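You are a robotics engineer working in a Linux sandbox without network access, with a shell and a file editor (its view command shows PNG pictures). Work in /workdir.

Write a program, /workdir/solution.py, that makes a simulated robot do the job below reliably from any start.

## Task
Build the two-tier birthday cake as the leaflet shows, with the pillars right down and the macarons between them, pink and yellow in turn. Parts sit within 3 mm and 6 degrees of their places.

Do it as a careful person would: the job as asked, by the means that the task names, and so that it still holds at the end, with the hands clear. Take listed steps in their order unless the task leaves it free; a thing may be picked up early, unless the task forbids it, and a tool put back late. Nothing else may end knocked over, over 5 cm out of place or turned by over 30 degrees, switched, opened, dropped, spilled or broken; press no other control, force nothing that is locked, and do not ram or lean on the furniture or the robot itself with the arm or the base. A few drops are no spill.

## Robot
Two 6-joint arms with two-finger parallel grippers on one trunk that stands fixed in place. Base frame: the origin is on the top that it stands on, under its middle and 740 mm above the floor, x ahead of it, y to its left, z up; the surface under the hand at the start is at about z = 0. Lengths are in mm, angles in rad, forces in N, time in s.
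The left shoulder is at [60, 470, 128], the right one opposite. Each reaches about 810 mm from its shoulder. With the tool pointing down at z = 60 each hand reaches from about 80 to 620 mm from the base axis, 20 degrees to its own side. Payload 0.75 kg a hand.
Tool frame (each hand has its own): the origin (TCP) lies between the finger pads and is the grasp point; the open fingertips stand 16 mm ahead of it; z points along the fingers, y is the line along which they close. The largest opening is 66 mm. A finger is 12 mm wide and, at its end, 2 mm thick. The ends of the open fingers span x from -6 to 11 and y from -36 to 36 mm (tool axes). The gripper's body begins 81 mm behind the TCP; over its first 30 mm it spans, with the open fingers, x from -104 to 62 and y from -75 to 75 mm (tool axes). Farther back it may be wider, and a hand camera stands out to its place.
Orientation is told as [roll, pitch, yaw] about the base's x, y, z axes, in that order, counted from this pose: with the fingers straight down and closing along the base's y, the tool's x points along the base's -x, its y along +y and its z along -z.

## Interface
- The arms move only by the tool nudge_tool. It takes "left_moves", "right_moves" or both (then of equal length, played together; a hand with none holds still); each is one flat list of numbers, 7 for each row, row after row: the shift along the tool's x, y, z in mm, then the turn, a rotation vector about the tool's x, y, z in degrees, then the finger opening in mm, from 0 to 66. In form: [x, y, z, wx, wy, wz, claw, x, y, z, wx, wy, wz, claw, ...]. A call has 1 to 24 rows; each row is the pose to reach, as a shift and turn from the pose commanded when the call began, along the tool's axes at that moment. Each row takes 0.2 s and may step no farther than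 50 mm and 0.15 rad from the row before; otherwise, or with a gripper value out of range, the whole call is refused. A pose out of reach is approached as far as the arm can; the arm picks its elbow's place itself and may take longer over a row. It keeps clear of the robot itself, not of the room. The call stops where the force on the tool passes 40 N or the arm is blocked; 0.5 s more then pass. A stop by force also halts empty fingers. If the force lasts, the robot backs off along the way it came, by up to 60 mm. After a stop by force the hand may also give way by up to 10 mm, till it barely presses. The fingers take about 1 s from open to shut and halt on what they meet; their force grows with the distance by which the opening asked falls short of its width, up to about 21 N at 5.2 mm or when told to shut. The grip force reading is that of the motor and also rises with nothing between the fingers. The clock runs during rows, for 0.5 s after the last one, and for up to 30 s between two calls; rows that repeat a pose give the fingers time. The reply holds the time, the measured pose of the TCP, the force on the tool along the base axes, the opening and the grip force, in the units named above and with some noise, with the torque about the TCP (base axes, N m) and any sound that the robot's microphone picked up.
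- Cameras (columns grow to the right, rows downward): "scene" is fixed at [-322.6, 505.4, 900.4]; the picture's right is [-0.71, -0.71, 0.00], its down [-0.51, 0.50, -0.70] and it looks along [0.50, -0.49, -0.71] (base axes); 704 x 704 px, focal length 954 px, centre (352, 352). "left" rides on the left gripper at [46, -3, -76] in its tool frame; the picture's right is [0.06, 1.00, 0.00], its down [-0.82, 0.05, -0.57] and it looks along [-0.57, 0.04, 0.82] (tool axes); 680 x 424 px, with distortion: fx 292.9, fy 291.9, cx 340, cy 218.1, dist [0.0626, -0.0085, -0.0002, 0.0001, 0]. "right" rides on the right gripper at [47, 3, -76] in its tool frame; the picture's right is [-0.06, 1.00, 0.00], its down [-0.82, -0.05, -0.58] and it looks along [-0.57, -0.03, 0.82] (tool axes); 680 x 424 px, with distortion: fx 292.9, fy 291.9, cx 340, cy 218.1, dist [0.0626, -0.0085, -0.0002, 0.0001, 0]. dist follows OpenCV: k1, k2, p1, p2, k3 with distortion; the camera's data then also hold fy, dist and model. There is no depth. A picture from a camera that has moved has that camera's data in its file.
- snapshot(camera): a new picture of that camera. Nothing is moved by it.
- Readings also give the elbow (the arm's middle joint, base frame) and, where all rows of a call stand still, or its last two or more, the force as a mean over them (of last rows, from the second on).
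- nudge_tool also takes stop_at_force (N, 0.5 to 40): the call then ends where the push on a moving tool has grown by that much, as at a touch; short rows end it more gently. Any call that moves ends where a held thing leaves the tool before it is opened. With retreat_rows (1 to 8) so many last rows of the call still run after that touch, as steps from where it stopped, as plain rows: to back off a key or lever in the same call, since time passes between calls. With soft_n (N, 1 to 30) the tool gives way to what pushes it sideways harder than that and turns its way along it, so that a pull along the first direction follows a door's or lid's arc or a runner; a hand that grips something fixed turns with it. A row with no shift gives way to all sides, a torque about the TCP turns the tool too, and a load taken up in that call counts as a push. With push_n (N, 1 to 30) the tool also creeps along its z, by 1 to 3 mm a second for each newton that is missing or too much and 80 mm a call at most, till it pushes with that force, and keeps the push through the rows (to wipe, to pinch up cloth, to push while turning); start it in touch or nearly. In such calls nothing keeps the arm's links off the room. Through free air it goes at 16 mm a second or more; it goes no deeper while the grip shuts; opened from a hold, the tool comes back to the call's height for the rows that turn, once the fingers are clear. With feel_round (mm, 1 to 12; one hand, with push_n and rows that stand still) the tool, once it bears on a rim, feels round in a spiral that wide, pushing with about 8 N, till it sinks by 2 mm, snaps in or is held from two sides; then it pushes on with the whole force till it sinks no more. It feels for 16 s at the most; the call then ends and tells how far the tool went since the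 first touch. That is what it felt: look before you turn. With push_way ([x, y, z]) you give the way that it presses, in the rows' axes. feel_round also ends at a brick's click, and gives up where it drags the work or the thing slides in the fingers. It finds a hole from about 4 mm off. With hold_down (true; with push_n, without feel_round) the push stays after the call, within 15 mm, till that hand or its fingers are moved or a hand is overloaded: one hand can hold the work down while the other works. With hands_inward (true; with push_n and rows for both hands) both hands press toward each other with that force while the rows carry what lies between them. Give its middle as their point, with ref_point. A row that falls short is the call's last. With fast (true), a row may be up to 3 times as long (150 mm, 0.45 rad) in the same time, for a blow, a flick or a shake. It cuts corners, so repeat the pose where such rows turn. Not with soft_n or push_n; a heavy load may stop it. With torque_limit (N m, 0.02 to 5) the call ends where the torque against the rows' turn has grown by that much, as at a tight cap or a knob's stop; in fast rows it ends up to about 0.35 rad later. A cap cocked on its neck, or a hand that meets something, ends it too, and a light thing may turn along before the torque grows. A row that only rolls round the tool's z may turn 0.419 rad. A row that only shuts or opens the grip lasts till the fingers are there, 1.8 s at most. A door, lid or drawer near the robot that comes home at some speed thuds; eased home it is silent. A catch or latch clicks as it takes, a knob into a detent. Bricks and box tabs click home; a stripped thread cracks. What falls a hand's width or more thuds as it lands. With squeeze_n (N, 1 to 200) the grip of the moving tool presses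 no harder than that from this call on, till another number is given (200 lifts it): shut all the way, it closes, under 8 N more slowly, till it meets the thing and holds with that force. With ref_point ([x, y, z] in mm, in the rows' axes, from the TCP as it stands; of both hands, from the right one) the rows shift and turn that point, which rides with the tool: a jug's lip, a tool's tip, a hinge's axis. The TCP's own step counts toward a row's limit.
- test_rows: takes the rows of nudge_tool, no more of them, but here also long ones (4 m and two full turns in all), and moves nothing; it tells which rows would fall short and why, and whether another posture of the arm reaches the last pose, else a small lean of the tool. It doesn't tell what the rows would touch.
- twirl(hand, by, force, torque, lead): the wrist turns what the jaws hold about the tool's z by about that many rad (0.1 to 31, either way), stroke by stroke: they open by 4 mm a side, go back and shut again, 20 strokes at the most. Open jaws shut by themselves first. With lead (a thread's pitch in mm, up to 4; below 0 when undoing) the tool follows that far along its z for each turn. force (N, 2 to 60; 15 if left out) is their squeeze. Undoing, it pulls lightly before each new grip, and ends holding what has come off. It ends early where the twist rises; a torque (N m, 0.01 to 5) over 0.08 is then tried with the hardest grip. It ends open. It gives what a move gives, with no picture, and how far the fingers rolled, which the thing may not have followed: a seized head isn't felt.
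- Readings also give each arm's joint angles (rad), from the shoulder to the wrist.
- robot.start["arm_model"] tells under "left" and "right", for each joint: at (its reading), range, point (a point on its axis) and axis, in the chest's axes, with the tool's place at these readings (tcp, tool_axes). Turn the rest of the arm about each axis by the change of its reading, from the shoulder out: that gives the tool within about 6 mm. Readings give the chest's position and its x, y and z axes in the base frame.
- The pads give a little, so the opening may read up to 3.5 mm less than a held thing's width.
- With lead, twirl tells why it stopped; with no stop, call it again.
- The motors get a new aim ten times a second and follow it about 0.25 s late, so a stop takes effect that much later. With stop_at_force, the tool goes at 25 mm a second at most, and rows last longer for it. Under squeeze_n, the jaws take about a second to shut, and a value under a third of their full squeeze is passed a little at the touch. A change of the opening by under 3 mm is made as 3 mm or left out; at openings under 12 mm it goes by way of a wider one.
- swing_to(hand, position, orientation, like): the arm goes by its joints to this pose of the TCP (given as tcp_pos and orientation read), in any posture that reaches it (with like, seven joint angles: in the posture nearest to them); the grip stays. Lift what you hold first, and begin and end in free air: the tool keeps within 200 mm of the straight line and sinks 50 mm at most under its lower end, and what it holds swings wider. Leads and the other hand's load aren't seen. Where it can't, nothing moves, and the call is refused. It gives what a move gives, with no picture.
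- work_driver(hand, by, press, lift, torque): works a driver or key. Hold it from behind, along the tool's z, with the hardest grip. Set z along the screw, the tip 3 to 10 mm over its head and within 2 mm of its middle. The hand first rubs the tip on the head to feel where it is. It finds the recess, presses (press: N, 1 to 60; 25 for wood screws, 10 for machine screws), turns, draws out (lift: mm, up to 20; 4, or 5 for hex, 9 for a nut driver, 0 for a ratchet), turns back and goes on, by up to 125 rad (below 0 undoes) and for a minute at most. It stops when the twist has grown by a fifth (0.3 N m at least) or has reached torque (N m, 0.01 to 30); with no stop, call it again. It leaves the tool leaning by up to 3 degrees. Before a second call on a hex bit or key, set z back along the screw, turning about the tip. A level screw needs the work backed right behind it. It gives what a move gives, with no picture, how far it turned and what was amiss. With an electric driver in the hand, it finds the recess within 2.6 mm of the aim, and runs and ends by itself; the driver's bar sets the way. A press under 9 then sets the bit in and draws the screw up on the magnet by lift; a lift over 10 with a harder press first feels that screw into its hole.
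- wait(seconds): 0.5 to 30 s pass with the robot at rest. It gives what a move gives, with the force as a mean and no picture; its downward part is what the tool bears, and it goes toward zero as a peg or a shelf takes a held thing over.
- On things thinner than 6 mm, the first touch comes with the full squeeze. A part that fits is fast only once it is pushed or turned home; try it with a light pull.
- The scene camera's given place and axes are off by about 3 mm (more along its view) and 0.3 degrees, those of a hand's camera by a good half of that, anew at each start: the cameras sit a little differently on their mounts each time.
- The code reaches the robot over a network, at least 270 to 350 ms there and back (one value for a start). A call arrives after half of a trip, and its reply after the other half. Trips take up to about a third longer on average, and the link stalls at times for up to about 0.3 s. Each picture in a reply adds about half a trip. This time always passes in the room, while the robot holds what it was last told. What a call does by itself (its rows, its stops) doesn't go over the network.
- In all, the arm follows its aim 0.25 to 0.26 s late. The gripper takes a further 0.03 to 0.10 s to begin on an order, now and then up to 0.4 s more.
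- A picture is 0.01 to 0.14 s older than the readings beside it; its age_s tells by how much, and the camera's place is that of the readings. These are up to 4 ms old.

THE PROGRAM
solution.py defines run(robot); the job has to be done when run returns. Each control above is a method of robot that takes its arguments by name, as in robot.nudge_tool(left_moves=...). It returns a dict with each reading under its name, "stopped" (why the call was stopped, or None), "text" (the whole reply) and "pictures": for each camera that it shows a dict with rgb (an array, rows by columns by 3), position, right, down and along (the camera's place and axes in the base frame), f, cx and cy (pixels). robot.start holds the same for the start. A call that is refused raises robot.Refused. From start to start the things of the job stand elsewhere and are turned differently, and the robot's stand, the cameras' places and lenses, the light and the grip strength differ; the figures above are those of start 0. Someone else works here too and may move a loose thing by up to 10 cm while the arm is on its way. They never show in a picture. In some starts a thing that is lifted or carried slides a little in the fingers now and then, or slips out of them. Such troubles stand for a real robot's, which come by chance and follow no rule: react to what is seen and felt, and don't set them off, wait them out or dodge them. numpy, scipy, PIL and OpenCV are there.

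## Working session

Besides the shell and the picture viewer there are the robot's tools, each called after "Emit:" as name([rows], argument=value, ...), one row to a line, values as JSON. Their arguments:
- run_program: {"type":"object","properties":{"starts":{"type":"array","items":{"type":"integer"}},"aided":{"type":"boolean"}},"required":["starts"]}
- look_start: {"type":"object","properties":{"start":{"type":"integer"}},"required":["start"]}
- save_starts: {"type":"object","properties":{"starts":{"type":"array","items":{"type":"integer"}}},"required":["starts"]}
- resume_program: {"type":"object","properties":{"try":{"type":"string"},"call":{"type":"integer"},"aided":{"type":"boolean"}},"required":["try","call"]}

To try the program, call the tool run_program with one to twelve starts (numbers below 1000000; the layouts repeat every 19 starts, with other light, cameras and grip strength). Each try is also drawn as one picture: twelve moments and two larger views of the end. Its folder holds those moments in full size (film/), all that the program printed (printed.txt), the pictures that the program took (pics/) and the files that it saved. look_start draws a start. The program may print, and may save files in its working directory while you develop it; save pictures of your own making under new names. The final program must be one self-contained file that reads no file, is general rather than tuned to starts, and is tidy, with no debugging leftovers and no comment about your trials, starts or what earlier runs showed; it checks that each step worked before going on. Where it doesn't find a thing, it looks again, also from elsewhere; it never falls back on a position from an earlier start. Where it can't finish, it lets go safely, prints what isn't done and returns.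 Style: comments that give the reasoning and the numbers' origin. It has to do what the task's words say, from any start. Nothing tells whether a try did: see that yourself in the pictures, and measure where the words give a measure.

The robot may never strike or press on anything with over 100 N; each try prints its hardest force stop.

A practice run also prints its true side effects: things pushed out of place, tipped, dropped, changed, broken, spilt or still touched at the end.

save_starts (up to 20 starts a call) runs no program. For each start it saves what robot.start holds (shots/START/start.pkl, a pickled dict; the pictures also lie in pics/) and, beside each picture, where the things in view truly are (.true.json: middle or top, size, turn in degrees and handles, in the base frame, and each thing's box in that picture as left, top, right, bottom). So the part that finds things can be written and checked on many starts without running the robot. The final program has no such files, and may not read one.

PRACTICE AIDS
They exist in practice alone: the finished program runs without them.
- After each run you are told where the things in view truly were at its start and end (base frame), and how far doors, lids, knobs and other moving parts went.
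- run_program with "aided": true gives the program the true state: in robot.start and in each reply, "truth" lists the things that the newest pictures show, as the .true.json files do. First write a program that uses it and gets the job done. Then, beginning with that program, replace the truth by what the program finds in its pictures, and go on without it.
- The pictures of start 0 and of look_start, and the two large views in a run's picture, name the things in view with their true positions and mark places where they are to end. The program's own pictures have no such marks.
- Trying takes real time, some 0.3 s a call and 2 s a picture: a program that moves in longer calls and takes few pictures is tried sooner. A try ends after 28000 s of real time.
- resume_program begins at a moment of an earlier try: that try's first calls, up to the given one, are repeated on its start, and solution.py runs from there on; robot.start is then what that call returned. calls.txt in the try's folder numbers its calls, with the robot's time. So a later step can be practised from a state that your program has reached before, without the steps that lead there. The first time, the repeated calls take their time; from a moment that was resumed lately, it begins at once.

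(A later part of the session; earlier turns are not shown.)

```bash
cd /workdir; cat src/10_geo.py src/20_arm.py
```

```text
import copy
import itertools

import cv2
import numpy as np
from scipy.spatial.distance import cdist
from scipy.spatial.transform import Rotation

# ------------------------------------------------------------------------------------------------
# Geometry. A pose is a 4 x 4 matrix; lengths are in mm.
# ------------------------------------------------------------------------------------------------

UP = np.array([0.0, 0.0, 1.0])
FINGERS_DOWN = np.diag([-1.0, 1.0, -1.0])      # the tool's axes at the orientation [0, 0, 0]
NONE = (-np.inf, None)                         # the score and the choice where there is no choice


def turn(vector):
    return cv2.Rodrigues(np.asarray(vector, float))[0]


def turn_of(matrix):
    return Rotation.from_matrix(matrix[:3, :3]).as_rotvec()


def pose(place=(0, 0, 0), axes=None):
    result = np.eye(4)
    result[:3, 3] = place
    if axes is not None:
        result[:3, :3] = axes
    return result


def inverse(frame):
    return pose(-frame[:3, :3].T @ frame[:3, 3], frame[:3, :3].T)


def apply(frame, points):
    return np.asarray(points, float) @ frame[:3, :3].T + frame[:3, 3]


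def shifted(frame, shift):
    return pose(frame[:3, 3] + shift, frame[:3, :3])


def small(six):
    """The pose of a shift (first three) and a rotation vector (last three)."""
    return pose(six[:3], turn(six[3:]))


def six_of(frame):
    return np.r_[frame[:3, 3], turn_of(frame)]


def about_z(angle):
    return turn(UP * angle)


def heading(angle):
    return np.array([np.cos(angle), np.sin(angle), 0.0])


def bearing(vector):
    return np.arctan2(vector[1], vector[0])


def wrap(angle, period=2 * np.pi):
    return (angle + period / 2) % period - period / 2


def length(vector):
    return float(np.linalg.norm(vector))


def unit(vector):
    return np.asarray(vector, float) / max(length(vector), 1e-9)


def squared_up(axes):
    """The rotation nearest to axes that were given with few digits."""
    left, _, right = np.linalg.svd(np.asarray(axes, float))
    return left @ right


def angle_about(axis, start, end):
    """The turn about the axis that brings one direction as near as can be to another."""
    return np.arctan2(axis @ np.cross(start, end), start @ end - (start @ axis) * (end @ axis))


def between(start, end, part):
    swing = turn_of(end[:3, :3] @ start[:3, :3].T)
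    return pose(start[:3, 3] + part * (end[:3, 3] - start[:3, 3]), turn(swing * part) @ start[:3, :3])


def tool_axes(yaw, lean=0.0):
    """Fingers down, closing across the heading `yaw`, their tips leaning toward it by `lean`."""
    return about_z(yaw) @ turn([0, -lean, 0]) @ FINGERS_DOWN


def best(choices):
    """The (score, choice) pair with the highest score."""
    return max([NONE, *choices], key=lambda choice: choice[0])


class Unknown:
    """A few numbers to be estimated: what they are expected to be, how surely, and the best value so far."""

    def __init__(self, expected, spread):
        self.expected, self.value = np.array(expected, float), np.array(expected, float)
        self.cov = np.diag(np.square(spread, dtype=float))

    @property
    def spread(self):
        return np.sqrt(np.diag(self.cov))


# ------------------------------------------------------------------------------------------------
# The arms
# ------------------------------------------------------------------------------------------------

JOINTS = [0, 1, 3, 4, 5, 6]       # of the seven angles in a reading, the third is no joint
WIDE_OPEN = 66.0
ASTRAY = 35.0                     # mm from its command; sag and friction come to half of that at most
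# The elbow is straight at 0.2 rad and the wrist at 0; the last of the reach is kept for sag and corrections.
LEAST_ELBOW, LEAST_WRIST = 0.5, 0.18

# A joint comes to rest short of its command by its friction, and beyond it by its sag (rad, the
# sag per unit of Arm.load). These are starting values; each arm learns the rest as it moves.
FRICTION = np.array([5.0, 12.0, 8.0, 3.0, 3.0, 5.0]) * 1e-3
SAG = np.array([0.0, 2.8, 3.3, 15.0, 5.0, 0.0]) * 1e-3
# A joint is left alone where its move would shift the fingers by under about a quarter of a mm.
DEAD_BAND = np.array([0.5, 0.6, 0.8, 1.5, 1.5, 4.0]) * 1e-3

# How far an arm truly is from its readings: six joint offsets (rad, largest at the wrist), the
# give of shoulder, elbow and wrist under their load, the stand of its foot in x and y (mm), and the
# seat of the camera (the given "good half" of 3 mm and 0.3 degrees). The usual values are this
# robot's, as its cameras see it.
USUAL_CALIBRATION = np.r_[np.zeros(7), -0.0013, 0.005, np.zeros(3), -1.0, np.zeros(4)]
CALIBRATION_SPREAD = np.r_[np.radians([0.9, 0.7, 0.8, 2.0, 2.0, 3.0]), 0.001, 0.002, 0.008, 9.0, 3.5,
                           1.5, 1.5, 2.0, np.radians([0.2, 0.2, 0.2])]


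class Arm:
    """Kinematics of one arm, what it truly does, and what it was last told."""

    def __init__(self, side, start):
        model = start["arm_model"][side]
        chest = pose(start["chest position"], squared_up(np.transpose(start["chest axes"])))
        self.side = side
        self.points = apply(chest, np.array(model["point"])[JOINTS])
        self.axes = np.array([unit(chest[:3, :3] @ model["axis"][j]) for j in JOINTS])
        self.zero = np.array(model["at"])[JOINTS]
        self.limits = np.array(model["range"])[JOINTS]
        self.home = chest @ pose(model["tcp"], squared_up(np.transpose(model["tool_axes"])))
        self.shoulder = self.points[1]
        self.wrist = apply(inverse(self.home), self.points[4])
        self.calibration = Unknown(USUAL_CALIBRATION, CALIBRATION_SPREAD)
        self.bias = np.zeros(6)                 # what the last picture showed beyond the calibration
        self.opening = WIDE_OPEN
        self.held = None
        self.hold = None                        # the held part's pose in the tool's frame, and its spread
        self.gain = 1.0                         # what makes the work top grey in its camera
        self.way = np.zeros(6)                  # the way that each joint last moved
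        self.learned = np.zeros((2, 6))         # what the friction model misses, down and up
        self.read(start)
        self.command = self.angles.copy()
        self.mounts = []
        self.note_mount(start["pictures"][side])

    def read(self, reply):
        side = self.side
        axes = Rotation.from_euler("xyz", reply[side + "_orientation"]).as_matrix() @ FINGERS_DOWN
        self.read_pose = pose(reply[side + "_tcp_pos"], axes)
        # The tool's pose has more digits than the joint angles, so these are taken from it.
        self.angles = self.solve(self.read_pose, np.array(reply[side + "_joint angles"])[JOINTS], self.chain)
        self.force = np.array(reply[side + "_contact_force"])
        # Around a held thing the pads give, and the fingers stand wider than they read.
        self.gap = max(reply[side + "_opening"], self.held.shape.width + 1 if self.held else 0)
        self.read_gap = reply[side + "_opening"]

    def note_mount(self, picture):
        """The camera's given place on the hand, as the median over the pictures so far."""
        self.mounts.append(six_of(inverse(self.read_pose) @ given_pose(picture)))
        self.mount = small(np.median(self.mounts, axis=0))

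    def chain(self, angles):
        """The tool's pose, and a point and the axis of each joint."""
        axes, shift = np.eye(3), np.zeros(3)
        points, lines = np.empty((6, 3)), np.empty((6, 3))
        for j in range(6):
            points[j], lines[j] = axes @ self.points[j] + shift, axes @ self.axes[j]
            step = turn(lines[j] * (angles[j] - self.zero[j]))
            axes, shift = step @ axes, step @ (shift - points[j]) + points[j]
        return pose(shift, axes) @ self.home, points, lines

    def load(self, angles):
        """Gravity's torque on each joint, about in N m, from rough masses of arm and hand."""
        tool, points, lines = self.chain(angles)
        torque = np.zeros(6)
        for middle, mass, last in (((points[1] + points[2]) / 2, 0.8, 2), ((points[2] + points[4]) / 2, 0.7, 3),
                                   (apply(tool, [0, 0, -120]), 0.8, 6)):
            arms = middle - points[:last]
            torque[:last] += mass * (lines[:last, 1] * arms[:, 0] - lines[:last, 0] * arms[:, 1]) / 100
        return torque

    def offsets(self, angles):
        value = self.calibration.value
        return value[:6] + np.array([0, value[6], value[7], value[8], value[8], 0]) * self.load(angles)

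    @property
    def stand(self):
        return np.r_[self.calibration.value[9:11], 0]

    def calibrated(self, angles):
        tool, points, lines = self.chain(angles + self.offsets(angles))
        return shifted(tool, self.stand), points + self.stand, lines

    def truly(self, angles):
        tool, points, lines = self.calibrated(angles)
        return tool @ small(self.bias), points, lines

    @property
    def tool(self):
        """Where the tool truly is."""
        return self.truly(self.angles)[0]

    @property
    def keeps_level(self):
        """The top tier only hangs in the fingers; an arm that has it must not swing about."""
        return self.held is not None and self.held.shape is TIER

    def frame(self, views=()):
        """The tool's pose as the arm's own view among these has it."""
        own = [view for view in views if view.arm is self]
        return own[0].tool if own else self.tool

    @property
    def camera(self):
        """The camera's true pose in the tool's frame."""
        return self.mount @ small(self.calibration.value[11:])

    def solve(self, goal, seed, model=None):
        """Joint angles near the seed that bring the tool to the goal, or as near as they can."""
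        angles = np.array(seed, float)
        weight = np.array([1, 1, 1, 200, 200, 200.0])
        for _ in range(30):
            tool, points, lines = (model or self.truly)(angles)
            miss = np.r_[goal[:3, 3] - tool[:3, 3], turn_of(goal[:3, :3] @ tool[:3, :3].T)] * weight
            if length(miss) < 0.02:
                break
            slope = np.vstack([np.cross(lines, tool[:3, 3] - points).T, lines.T]) * weight[:, None]
            step = np.linalg.solve(slope.T @ slope + np.eye(6), slope.T @ miss)
            angles = np.clip(angles + step * min(1, 0.4 / np.abs(step).max()), *self.limits.T)
        return angles

    def posture(self, goal):
        """The joint angles, elbow up, for a pose of the tool, in closed form; None where the arm is not at ease."""
        wrist = apply(goal, self.wrist) - self.shoulder - self.stand
        upper, fore = self.points[2] - self.shoulder, self.points[4] - self.points[2]
        if not 150 < length(wrist) < length(upper) + length(fore) or length(wrist[:2]) < 70:
            return None
        bend = np.arccos((wrist @ wrist - upper @ upper - fore @ fore) / (2 * length(upper) * length(fore)))
        steps = np.zeros(6)
        steps[0] = angle_about(self.axes[0], upper + fore, wrist)
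        steps[2] = bend - angle_about(self.axes[2], upper, fore)
        swing, elbow = turn(self.axes[0] * steps[0]), turn(self.axes[2] * steps[2])
        steps[1] = angle_about(self.axes[1], upper + elbow @ fore, swing.T @ wrist)
        rest = (swing @ turn(self.axes[1] * steps[1]) @ elbow).T @ goal[:3, :3] @ self.home[:3, :3].T
        steps[4] = np.arccos(np.clip(self.axes[3] @ rest @ self.axes[5], -1, 1)) - self.zero[4]
        pitch = turn(self.axes[4] * steps[4])
        steps[3] = angle_about(self.axes[3], pitch @ self.axes[5], rest @ self.axes[5])
        rest = (turn(self.axes[3] * steps[3]) @ pitch).T @ rest
        steps[5] = angle_about(self.axes[5], self.axes[4], rest @ self.axes[4])
        angles = wrap(self.zero + steps)
        angles -= self.offsets(angles)
        return angles if self.at_ease(angles) else None

    def at_ease(self, angles, margin=0.12):
        """Clear of the joints' ends, and of a straight elbow or wrist, where joints swing wildly."""
        inside = (angles > self.limits[:, 0] + margin) & (angles < self.limits[:, 1] - margin)
        return inside.all() and angles[2] > LEAST_ELBOW + margin and angles[4] > LEAST_WRIST + margin

    def line(self, corners, seed=None):
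        """The postures along straight lines through these poses, from the seed's posture on."""
        postures = [self.angles if seed is None else seed]
        start = self.truly(postures[0])[0]
        for end in corners:
            count = int(span(start, end) / 20) + 1
            for k in range(count):
                postures.append(self.solve(between(start, end, (k + 1) / count), postures[-1]))
            start = end
        return postures

    def paced(self, postures, step):
        """Postures along a way, the tool at most `step` mm on from each to the next, easing in and out."""
        fine = np.vstack([postures[0]] + [np.linspace(a, b, int(np.abs(b - a).max() / 0.1) + 2)[1:]
                                          for a, b in zip(postures, postures[1:])])
        tools = [self.chain(angles)[0] for angles in fine]
        legs = np.maximum([span(a, b) for a, b in zip(tools, tools[1:])], 180 * np.abs(np.diff(fine, axis=0)).max(1))
        marks = np.r_[0, np.cumsum(legs + 1e-6)]
        count = int(np.ceil(marks[-1] / step))
        speeds = np.r_[0.5, np.ones(count - 1), 0.6, 0.25] if count > 1 else np.ones(1 + (marks[-1] > 5))
        ways = np.cumsum(speeds) / speeds.sum() * marks[-1]
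        return np.transpose([np.interp(ways, marks, column) for column in fine.T])

    def lead(self, angles, way):
        """How far the command has to be ahead of these angles for a joint that moves this way."""
        learned = np.where(way > 0, self.learned[1], np.where(way < 0, self.learned[0], self.learned.mean(0)))
        return FRICTION * way - SAG * self.load(angles) + learned

    def commands(self, postures):
        """The joint commands under which the arm goes through these postures."""
        aim, way = self.angles.copy(), self.way.copy()
        # A joint that goes on the same way keeps the lead that it has now: if it stuck short of
        # its last aim, it is thereby pushed harder.
        rest = np.clip(self.command - aim - self.lead(aim, way),
                       -0.6 * FRICTION - 0.004 * (way < 0), 0.6 * FRICTION + 0.004 * (way >= 0))
        result = []
        for wanted in postures:
            step = wanted - aim
            moves = np.abs(step) > DEAD_BAND
            rest = np.where(moves & (np.sign(step) != way), 0.0, rest * np.exp(-np.abs(step) / 0.2))
            way, aim = np.where(moves, np.sign(step), way), np.where(moves, wanted, aim)
            result.append(aim + self.lead(aim, way) + rest)
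        return result, way

    def learn(self, before):
        """After a free move: note how much lead the joints that did move have turned out to need."""
        miss = self.command - self.angles - self.lead(self.angles, self.way)
        for j in np.flatnonzero(np.abs(self.angles - before) > 0.006):
            self.learned[int(self.way[j] > 0), j] += 0.3 * np.clip(miss[j], -FRICTION[j], FRICTION[j])


def given_pose(picture):
    return pose(picture["position"], squared_up(np.transpose([picture["right"], picture["down"], picture["along"]])))


def span(start, end):
    """The way between two poses in mm; a turn counts as the arc of a point 280 mm out."""
    return max(length(end[:3, 3] - start[:3, 3]), 280 * length(turn_of(inverse(start) @ end)))


class Body:
    """Both arms: turns true poses into rows, and pictures into views."""

    def __init__(self, robot):
        self.robot = robot
        self.left, self.right = self.arms = Arm("left", robot.start), Arm("right", robot.start)

    def other(self, arm):
        return self.right if arm is self.left else self.left

    def take(self, reply):
        for arm in self.arms:
            arm.read(reply)
        return reply

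    def anchor(self, arm):
        """Rows count from the commanded pose, which no reading tells; a swing to the spot sets it."""
        arm.way = np.zeros(6)
        arm.command = arm.angles + arm.lead(arm.angles, arm.way)
        goal = arm.chain(arm.command)[0]
        orientation = Rotation.from_matrix(goal[:3, :3] @ FINGERS_DOWN).as_euler("xyz")
        try:
            self.take(self.robot.swing_to(hand=arm.side, position=goal[:3, 3].tolist(), orientation=orientation.tolist(),
                                          like=np.insert(arm.angles, 2, 0.0).tolist()))
        except self.robot.Refused:
            # It refuses in touch with things. After a stop there, the robot counts from the measured pose.
            arm.command = arm.angles.copy()

    def play(self, arm, commands, **options):
        """Sends an arm's joint commands as rows. Returns whether they ran to the end."""
        rows = [arm.command]
        for command in commands:
            # A row may step 50 mm and 0.15 rad at most.
            jump = inverse(arm.chain(rows[-1])[0]) @ arm.chain(command)[0]
            parts = int(max(length(jump[:3, 3]) / 46, length(turn_of(jump)) / 0.138)) + 1
            rows += list(np.linspace(rows[-1], command, parts + 1)[1:])
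        for batch in np.array_split(rows[1:], -(-len(rows[1:]) // 24)):
            shifts = [inverse(arm.chain(arm.command)[0]) @ arm.chain(row)[0] for row in batch]
            moves = [float(v) for shift in shifts for v in (*shift[:3, 3], *np.degrees(turn_of(shift)), arm.opening)]
            reply = self.take(self.robot.nudge_tool(**{arm.side + "_moves": moves}, **options))
            arm.command = batch[-1]
            if reply["stopped"] or span(arm.read_pose, arm.chain(arm.command)[0]) > ASTRAY:
                dbg('   STOPPED', reply['stopped'], self.robot.n)
                self.anchor(arm)
                return False
        return True

    def follow(self, arm, legs, **options):
        """Takes an arm along legs of (postures, mm a row). Returns whether it ran to the end."""
        before = arm.angles
        plan, arm.way = arm.commands(np.vstack([arm.paced(*leg) for leg in legs]))
        if not self.play(arm, plan, **options):
            return False
        arm.learn(before)
        return True

    def move(self, arm, *corners, step=25.0, **options):
        """Takes the true tool along straight lines through these poses."""
        return self.follow(arm, [(arm.line(corners), step)], **options)

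    def settle(self, arm, goal, point=(0, 0, 0), sideways=0.8, upright=2.0, tries=5):
        """Corrects until a point of the tool is this near to its place. Returns what is left."""
        for attempt in range(tries + 1):
            miss = apply(goal, point) - apply(arm.tool, point)
            if attempt == tries or (length(miss[:2]) <= sideways and abs(miss[2]) <= upright):
                return miss
            self.move(arm, goal, step=12.0)

    def grip(self, arm, opening, **options):
        """Works the fingers alone. A limit on their squeeze lasts until another is given."""
        arm.opening = opening
        self.play(arm, [arm.command], **options)

    def look(self, arm):
        """A view with the robot masked out. What a hand holds is nearer than the other arm."""
        picture = self.robot.snapshot(camera=arm.side)["pictures"][arm.side]
        arm.note_mount(picture)
        view = View(picture, arm)
        for body in arm_bodies(arm, True) + ([] if arm.held else arm_bodies(self.other(arm), False)):
            view.cover(body)
        return view
```

```bash
cd /workdir; cat src/30_vision.py
```

```text
# ------------------------------------------------------------------------------------------------
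# Seeing: a thing's outline is drawn into the pictures where it is believed to be, the true edges
# are sought across it, and the beliefs are corrected until both agree.
# ------------------------------------------------------------------------------------------------

# What a calibrated arm's pose may still be off by in one picture (mm, rad).
VIEW_SPREAD = np.r_[1.0, 1.0, 1.0, np.radians([0.2, 0.2, 0.2])]
FATTER = 0.7      # px by which blur and shading may move all of a piece's edges outward or inward
SURE = np.r_[0.01, 0.01, 0.01, 1e-4, 1e-4, 1e-4, 1e-4]

# A colour's tint is the log of one channel over another (red, green, blue), and the least it can be.
TINTS = {"blue": (2, 0, 0.15), "pink": (0, 1, 0.08), "red": (0, 1, 0.25), "yellow": (1, 2, 0.13), "gold": (1, 2, 0.13),
         "wood": (0, 2, 0.12)}


class View:
    """A picture, with the means to go between its pixels and the base frame."""

    def __init__(self, picture, arm):
        self.arm = arm
        self.raw = picture["rgb"]
        self.height, self.width = self.raw.shape[:2]
        self.lens = np.array([[picture["f"], 0, picture["cx"] - 0.5],
                              [0, picture["fy"], picture["cy"] - 0.5], [0, 0, 1]])
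        self.distortion = np.array(picture["dist"], float)
        # Its own error starts from the arm's last one, but is expected to be nil; else it would creep.
        self.error = Unknown(np.zeros(6), VIEW_SPREAD)
        self.error.value += arm.bias
        self.blocked = np.zeros(self.raw.shape[:2], np.uint8)
        self.angles = arm.solve(given_pose(picture) @ inverse(arm.mount), arm.angles, arm.chain)
        self.gap = arm.gap
        self.cached = (None, None)
        self.balance(arm.gain)

    def balance(self, gain):
        self.rgb = cv2.GaussianBlur(self.raw.astype(np.float32), (0, 0), 0.6) * np.float32(gain)

    @property
    def tool(self):
        key = self.arm.calibration.value.tobytes()
        if self.cached[0] != key:
            self.cached = (key, self.arm.calibrated(self.angles)[0])
        return self.cached[1] @ small(self.error.value)

    @property
    def camera(self):
        return self.tool @ self.arm.camera

    def pixels(self, local):
        """Pixels of points in the camera's frame; NaN far outside of its field."""
        flat = local[..., :2] / np.maximum(local[..., 2:], 1e-3)
        square = np.sum(flat ** 2, axis=-1, keepdims=True)
        flat = flat * np.where(square < 4, 1 + self.distortion[0] * square + self.distortion[1] * square ** 2, np.nan)
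        return flat * self.lens.diagonal()[:2] + self.lens[:2, 2]

    def project(self, points):
        return self.pixels(apply(inverse(self.camera), points))

    def cover(self, corners):
        """Marks what a convex body with these corners hides, with a rim of 2 px."""
        local = apply(inverse(self.camera), corners)
        if local[:, 2].max() < 3:
            return
        flat = cv2.convexHull((local[:, :2] / np.maximum(local[:, 2:], 3)).astype(np.float32))
        area, part = cv2.intersectConvexConvex(flat, np.float32([[-1.3, -0.9], [1.3, -0.9], [1.3, 0.9], [-1.3, 0.9]]))
        if area > 0:
            border = np.linspace(part[:, 0], np.roll(part[:, 0], -1, axis=0), 8, axis=1).reshape(-1, 2)
            border = self.pixels(np.c_[border, np.ones(len(border))]).round().astype(np.int32)
            cv2.fillPoly(self.blocked, [border], 1)
            cv2.polylines(self.blocked, [border], True, 1, 4)

    def without(self, things):
        """The same view with these things masked out."""
        view = copy.copy(self)
        view.blocked = self.blocked.copy()
        for thing in things:
            for seat, (half_x, half_y, rounding, half_height) in thing.shape.solids:
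                corners = cuboid(half_x, half_y, -half_height, half_height)[:, None] + ring(rounding, 0, 16)
                view.cover(apply(thing.frame() @ seat, corners.reshape(-1, 3)))
        return view

    def shows(self, pixels, margin=3):
        """Which pixels lie in the picture and not behind the robot."""
        pixels = np.nan_to_num(pixels, nan=-99)
        x, y = pixels[..., 0], pixels[..., 1]
        inside = (x >= margin) & (y >= margin) & (x < self.width - 1 - margin) & (y < self.height - 1 - margin)
        rows, columns = np.clip(y, 0, self.height - 1).astype(int), np.clip(x, 0, self.width - 1).astype(int)
        return inside & (self.blocked[rows, columns] == 0)

    def sample(self, pixels, image=None):
        image = self.rgb if image is None else image
        flat = np.nan_to_num(pixels, nan=-99).astype(np.float32).reshape(-1, 2)
        padded = np.resize(flat, (-(-len(flat) // 512), 512, 2))
        values = cv2.remap(image, padded, None, cv2.INTER_LINEAR, borderMode=cv2.BORDER_REPLICATE)
        return values.reshape(-1, *image.shape[2:])[:len(flat)].reshape(*pixels.shape[:-1], *image.shape[2:])


def ramp(value, low, high):
    return np.clip((value - low) / (high - low), 0, 1)


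def likeness(kind, rgb):
    """From 0 to 1: how much colours look like a kind of thing, the work top being grey at 128."""
    red, green, blue = (rgb[..., k] + 6 for k in range(3))
    if kind == "blue":
        return ramp(blue / red, 1.25, 1.7)
    if kind == "sponge":          # the inside of a hole, from tan at its rim to black
        return np.maximum(ramp(red / blue, 1.05, 1.25), ramp(-green, -60, -40) * ramp(-blue / red, -1.3, -1.1))
    if kind == "white":
        return ramp(green, 150, 195) * ramp(-np.abs(np.log(red / blue)), -0.35, -0.22)
    if kind == "red":
        return ramp(red / green, 1.9, 2.6) * ramp(red, 50, 80)
    if kind == "pink":
        return ramp(red / green, 1.2, 1.42) * ramp(blue / green, 0.85, 1.0) * ramp(green, 45, 70)
    if kind == "yellow":
        return ramp(green / blue, 1.4, 1.9) * ramp(-red / green, -1.65, -1.45) * ramp(green, 45, 80)
    if kind == "gold":
        return ramp(green / blue, 1.25, 1.6) * ramp(red / green, 1.0, 1.1)
    if kind == "wood":
        return ramp(red / blue, 1.25, 1.5) * ramp(-red / green, -1.7, -1.5) * ramp(-green / blue, -2.1, -1.8)
    return ramp(-rgb.max(axis=-1), -85, -60)      # the robot's black


def edge_likeness(kind, inner, outer):
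    """How much the colours on both sides of an edge look like the border of this kind of thing."""
    if kind == "sponge":
        glaze = np.maximum(ramp(outer[..., 2] / (outer[..., 0] + 6), 1.0, 1.2), ramp(outer[..., 1], 130, 170))
        return likeness(kind, inner) * glaze * ramp(outer[..., 2], 45, 65)
    if kind in ("white", "floor"):      # in the hand's shadow white is dark, but it still has no hue
        hue = np.log((inner[..., 0] + 6) / (inner[..., 2] + 6))
        brighter = ramp(inner[..., 1] / (outer[..., 1] + 1), 0.92, 1.08)
        neutral = ramp(inner[..., 1], 35, 60) * ramp(-np.abs(hue), -0.42, -0.28)
        return neutral * (0.5 + 0.5 * brighter if kind == "white" else 1 - brighter)
    if kind == "black":
        return likeness(kind, inner) * ramp(outer.max(axis=-1) / (inner.max(axis=-1) + 6), 1.2, 1.6)
    # Glare washes a colour out and shade darkens it, but its tint stays stronger than that beside it.
    more, less, faint = TINTS[kind]
    inside, outside = (np.log((colour[..., more] + 6) / (colour[..., less] + 6)) for colour in (inner, outer))
    return ramp(inside, faint, 2 * faint) * ramp(inside - outside, faint / 2, 2 * faint) * (1 - 0.8 * likeness(kind, outer))


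def ring(radius, height, count=32, middle=(0, 0)):
    angles = np.arange(count) * 2 * np.pi / count
    return np.c_[middle[0] + radius * np.cos(angles), middle[1] + radius * np.sin(angles), np.full(count, height)]


def turned(profile, count=32, middle=(0, 0)):
    """The corners of a convex round body with these (height, radius) pairs."""
    return np.vstack([ring(radius, height, count, middle) for height, radius in profile])


class Thing:
    """A shape and its pose: a rough one and an estimated correction.

    A thing that a hand holds, or that sits in another thing, has its pose in that holder's frame.
    The correction's seventh number is the share by which the thing is squashed along its z.
    """

    def __init__(self, shape, frame, holder=None):
        self.shape, self.pieces = shape, shape.pieces
        self.put(frame, holder)

    def put(self, frame, holder=None, squash=0.0):
        self.holder = holder
        self.rough = inverse(holder.frame()) @ frame if holder else frame
        self.error = Unknown(np.r_[np.zeros(6), squash], SURE)

    def doubt(self, spread, axes=np.eye(3), pivot=(0, 0, 0)):
        """Keeps the pose, but lets it shift along these axes, and turn about them through its point `pivot`."""
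        self.rough, squash = self.local, self.error.value[6]
        lever = np.eye(6)
        lever[:3, 3:] = np.cross(np.eye(3), pivot)
        ways = lever @ np.kron(np.eye(2), self.frame()[:3, :3].T @ axes)
        self.error = Unknown(np.r_[np.zeros(6), squash], np.r_[SURE[:6], 0.04 if squash > 0.01 else SURE[6]])
        self.error.cov[:6, :6] += ways @ np.diag(np.square(spread, dtype=float)) @ ways.T
        return self

    @property
    def local(self):
        return self.rough @ small(self.error.value[:6])

    @property
    def holders(self):
        """What it rides on, and what that rides on in turn."""
        return [self.holder] + getattr(self.holder, "holders", []) if self.holder else []

    def frame(self, views=()):
        return self.holder.frame(views) @ self.local if self.holder else self.local

    def drawn(self, views=()):
        """Its frame, flattened by the squash, which leaves the level 8 mm up in place."""
        squash = self.error.value[6]
        return self.frame(views) @ pose(UP * 8 * squash, np.diag([1, 1, 1 - squash]))

    @property
    def place(self):
        return self.frame()[:3, 3]


def ahead_of(corners, depths, near=5.0):
    """The corners of what is left of a convex body in front of a camera."""
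    ahead = depths > near
    behind, front = corners[~ahead], corners[ahead]
    pairs = np.argsort(cdist(behind, front), axis=1)[:, :3]
    parts = (near - depths[~ahead, None]) / (depths[ahead][pairs] - depths[~ahead, None])
    return np.vstack([front, (behind[:, None] + parts[..., None] * (front[pairs] - behind[:, None])).reshape(-1, 3)])


def outline(view, pieces, frame, spacing=3.5):
    """Points on the pieces' silhouette: where on the thing, their outward normals, their pieces."""
    to_camera = inverse(view.camera) @ frame
    hulls = []
    for number, (kind, corners) in enumerate(pieces):
        local = apply(to_camera, corners)
        edge_on = kind in ("sponge", "floor") and unit(local.mean(axis=0)) @ unit(to_camera[:3, 2]) > -0.27
        if local[:, 2].max() > 20 and not edge_on:
            # The hull is taken without the lens's distortion, where straight edges are straight.
            corners = ahead_of(corners, local[:, 2])
            local = apply(to_camera, corners)
            flat = (local[:, :2] / local[:, 2:] * view.lens[0, 0]).astype(np.float32)
            order = cv2.convexHull(flat, returnPoints=False)[:, 0]
            hulls.append((number, kind, corners[order], flat[order], local[order, 2]))
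    found = []
    for number, kind, corners, flat, depths in hulls:
        sides = np.roll(flat, -1, axis=0) - flat + 1e-6
        # The points are spread evenly over those parts of the hull's sides that lie in the picture.
        crossings = (np.array([[[-1]], [[1]]]) * view.lens[:2, 2] - flat) / sides
        enter = np.clip(crossings.min(axis=0).max(axis=1), 0, 1)
        leave = np.clip(crossings.max(axis=0).min(axis=1), enter, 1)
        marks = np.r_[0, np.cumsum(np.linalg.norm(sides, axis=1) * (leave - enter))]
        if marks[-1] < 2:
            continue
        count = int(np.clip(marks[-1] / spacing, 16, 160))
        ways = (np.arange(count) + 0.5) * marks[-1] / count
        side = np.searchsorted(marks, ways) - 1
        after = (side + 1) % len(flat)
        part = enter[side] + (ways - marks[side]) / np.linalg.norm(sides[side], axis=1)
        spots = flat[side] + sides[side] * part[:, None]
        part = part * depths[side] / (part * depths[side] + (1 - part) * depths[after])
        points = corners[side] + (corners[after] - corners[side]) * part[:, None]
        normals = np.c_[sides[side, 1], -sides[side, 0]] / np.linalg.norm(sides[side], axis=1)[:, None]
        free = np.ones(count, bool)
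        for other, other_kind, _, border, _ in hulls:
            if other != number and other_kind == kind:
                edges = np.roll(border, -1, axis=0) - border
                offsets = (spots + 1.5 * normals)[:, None] - border
                free &= ~(offsets[..., 0] * edges[:, 1] - offsets[..., 1] * edges[:, 0] < 0).all(axis=1)
        # The normals in the picture proper follow from a small step along the silhouette.
        local = apply(to_camera, points)
        along = view.pixels(local + np.c_[-normals[:, 1], normals[:, 0], np.zeros(count)] * 0.01) - view.pixels(local)
        normals = np.c_[along[:, 1], -along[:, 0]] / np.linalg.norm(along, axis=1)[:, None]
        free &= view.shows(view.pixels(local))
        found.append((points[free], normals[free], np.full(free.sum(), number)))
    if not found:
        return np.zeros((0, 3)), np.zeros((0, 2)), np.zeros(0, int)
    return tuple(np.concatenate(column) for column in zip(*found))


def seek_edges(view, pixels, normals, kinds, reach):
    """The best edge within `reach` pixels along each normal, and whether there is one."""
    ways = np.arange(-reach - 3, reach + 3.01, 0.5)
    spots = pixels[:, None] + normals[:, None] * ways[:, None]
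    colours, seen = view.sample(spots), view.shows(spots, 0)
    # The slope is taken over 2 px; the colours of both sides 2 px from the edge, past the blur.
    slope = np.linalg.norm(colours[:, 8:-4] - colours[:, 4:-8], axis=2)
    score = np.zeros_like(slope)
    for kind in set(kinds):
        rows = kinds == kind
        score[rows] = edge_likeness(kind, colours[rows, 2:-10], colours[rows, 10:-2])
    score *= np.sqrt(ramp(slope, 8, 70)) * seen[:, 2:-10] * seen[:, 10:-2] * (1 - 0.4 * (ways[6:-6] / reach) ** 2)
    score[:, 1:-1] *= (slope[:, 1:-1] >= slope[:, :-2]) & (slope[:, 1:-1] >= slope[:, 2:])
    best = 1 + score[:, 1:-1].argmax(axis=1)
    rows = np.arange(len(best))
    before, peak, after = slope[rows, best - 1], slope[rows, best], slope[rows, best + 1]
    way = ways[6:-6][best] + 0.25 * np.clip((before - after) / np.minimum(before - 2 * peak + after, -1e-6), -1, 1)
    return pixels + normals * way[:, None], score[rows, best] > 0.2


def fit(views, things, reaches=(8, 5, 3, 2), also=(), room=None):
    """Corrects the things' poses, the views' own errors and `also` by what the views show.

    Returns, for each thing and view, how many outline points of each piece were in sight (not
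    hidden in the room) and how many of these lie on an edge of their kind.
    """
    unknowns = [view.error for view in views] + [thing.error for thing in things] + list(also)
    slots, size = {}, 0
    for unknown in unknowns:
        slots[unknown] = np.arange(size, size + len(unknown.value))
        size += len(unknown.value)
    prior = np.concatenate([unknown.expected for unknown in unknowns])
    scale = np.concatenate([unknown.spread for unknown in unknowns])
    belief = np.zeros((size, size))
    for unknown, slot in slots.items():
        belief[np.ix_(slot, slot)] = np.linalg.inv(unknown.cov / np.outer(scale[slot], scale[slot]))
    tally = {}
    for reach in reaches:
        matches = []
        for view, thing in itertools.product(views, things):
            frame = thing.drawn(views)
            points, normals, numbers = outline(view, thing.pieces, frame)
            if room and len(points):
                open_to_view = room.in_sight(view.camera[:3, 3], apply(frame, points), thing)
                points, normals, numbers = points[open_to_view], normals[open_to_view], numbers[open_to_view]
            count = len(thing.pieces)
            tally[thing, view] = np.bincount(numbers, minlength=count), np.zeros(count, int)
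            if len(points):
                kinds = np.array([thing.pieces[number][0] for number in numbers])
                edges, good = seek_edges(view, view.project(apply(frame, points)), normals, kinds, reach)
                if good.sum() >= 5:
                    matches.append((view, thing, points[good], normals[good], edges[good], numbers[good]))
        for _ in range(2):
            normal = belief.copy()
            pull = belief @ ((prior - np.concatenate([unknown.value for unknown in unknowns])) / scale)
            for view, thing, points, normals, edges, numbers in matches:
                def misses():
                    spots = view.project(apply(thing.drawn(views), points))
                    return np.nan_to_num(np.sum((spots - edges) * normals, axis=1))

                involved = [view] + [other for other in views if other.arm is thing.holder is not None][:1]
                used = {v.error for v in involved} | {v.arm.calibration for v in involved}
                used |= {other.error for other in [thing] + thing.holders if other in things}
                miss, columns, slopes = misses(), [], []
                for unknown in (u for u in unknowns if u in used):
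                    for k, column in enumerate(slots[unknown]):
                        unknown.value[k] += 0.01 * scale[column]
                        slopes.append((misses() - miss) / 0.01)
                        unknown.value[k] -= 0.01 * scale[column]
                        columns.append(column)
                # Neighbouring edge points err alike, so each counts as if it were good to 1 px only.
                # What all the points of a piece miss in common is put down to its looking fatter.
                slopes, member, rest = np.array(slopes), numbers == np.arange(len(thing.pieces))[:, None], miss
                for _ in range(2):
                    weight = 1 / (1 + (rest / max(0.7, reach / 3)) ** 2)
                    common = member * weight / ((member @ weight)[:, None] + FATTER ** -2)
                    rest = miss - (common @ miss)[numbers]
                normal[np.ix_(columns, columns)] += (slopes * weight) @ (slopes - (slopes @ common.T)[:, numbers]).T
                pull[columns] -= slopes @ (weight * rest)
                tally[thing, view][1][:] = np.sum(member & (np.abs(rest) < 1.2), axis=1)
            step = np.linalg.solve(normal, pull) * scale
            for unknown, slot in slots.items():
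                unknown.value += step[slot]
    cov = np.linalg.inv(normal) * np.outer(scale, scale)
    for unknown in unknowns[len(views):]:
        unknown.expected, unknown.cov = unknown.value.copy(), cov[np.ix_(slots[unknown], slots[unknown])]
    return tally


def agreement(tally, thing, unseen=0.0):
    """The share of a thing's outline in sight that the pictures bear out; `unseen` if little is in sight."""
    in_sight, borne_out = np.sum([np.sum(pair, axis=1) for (seen, _), pair in tally.items() if seen is thing], axis=0)
    return (borne_out + unseen * max(20 - in_sight, 0)) / max(in_sight, 20)
```

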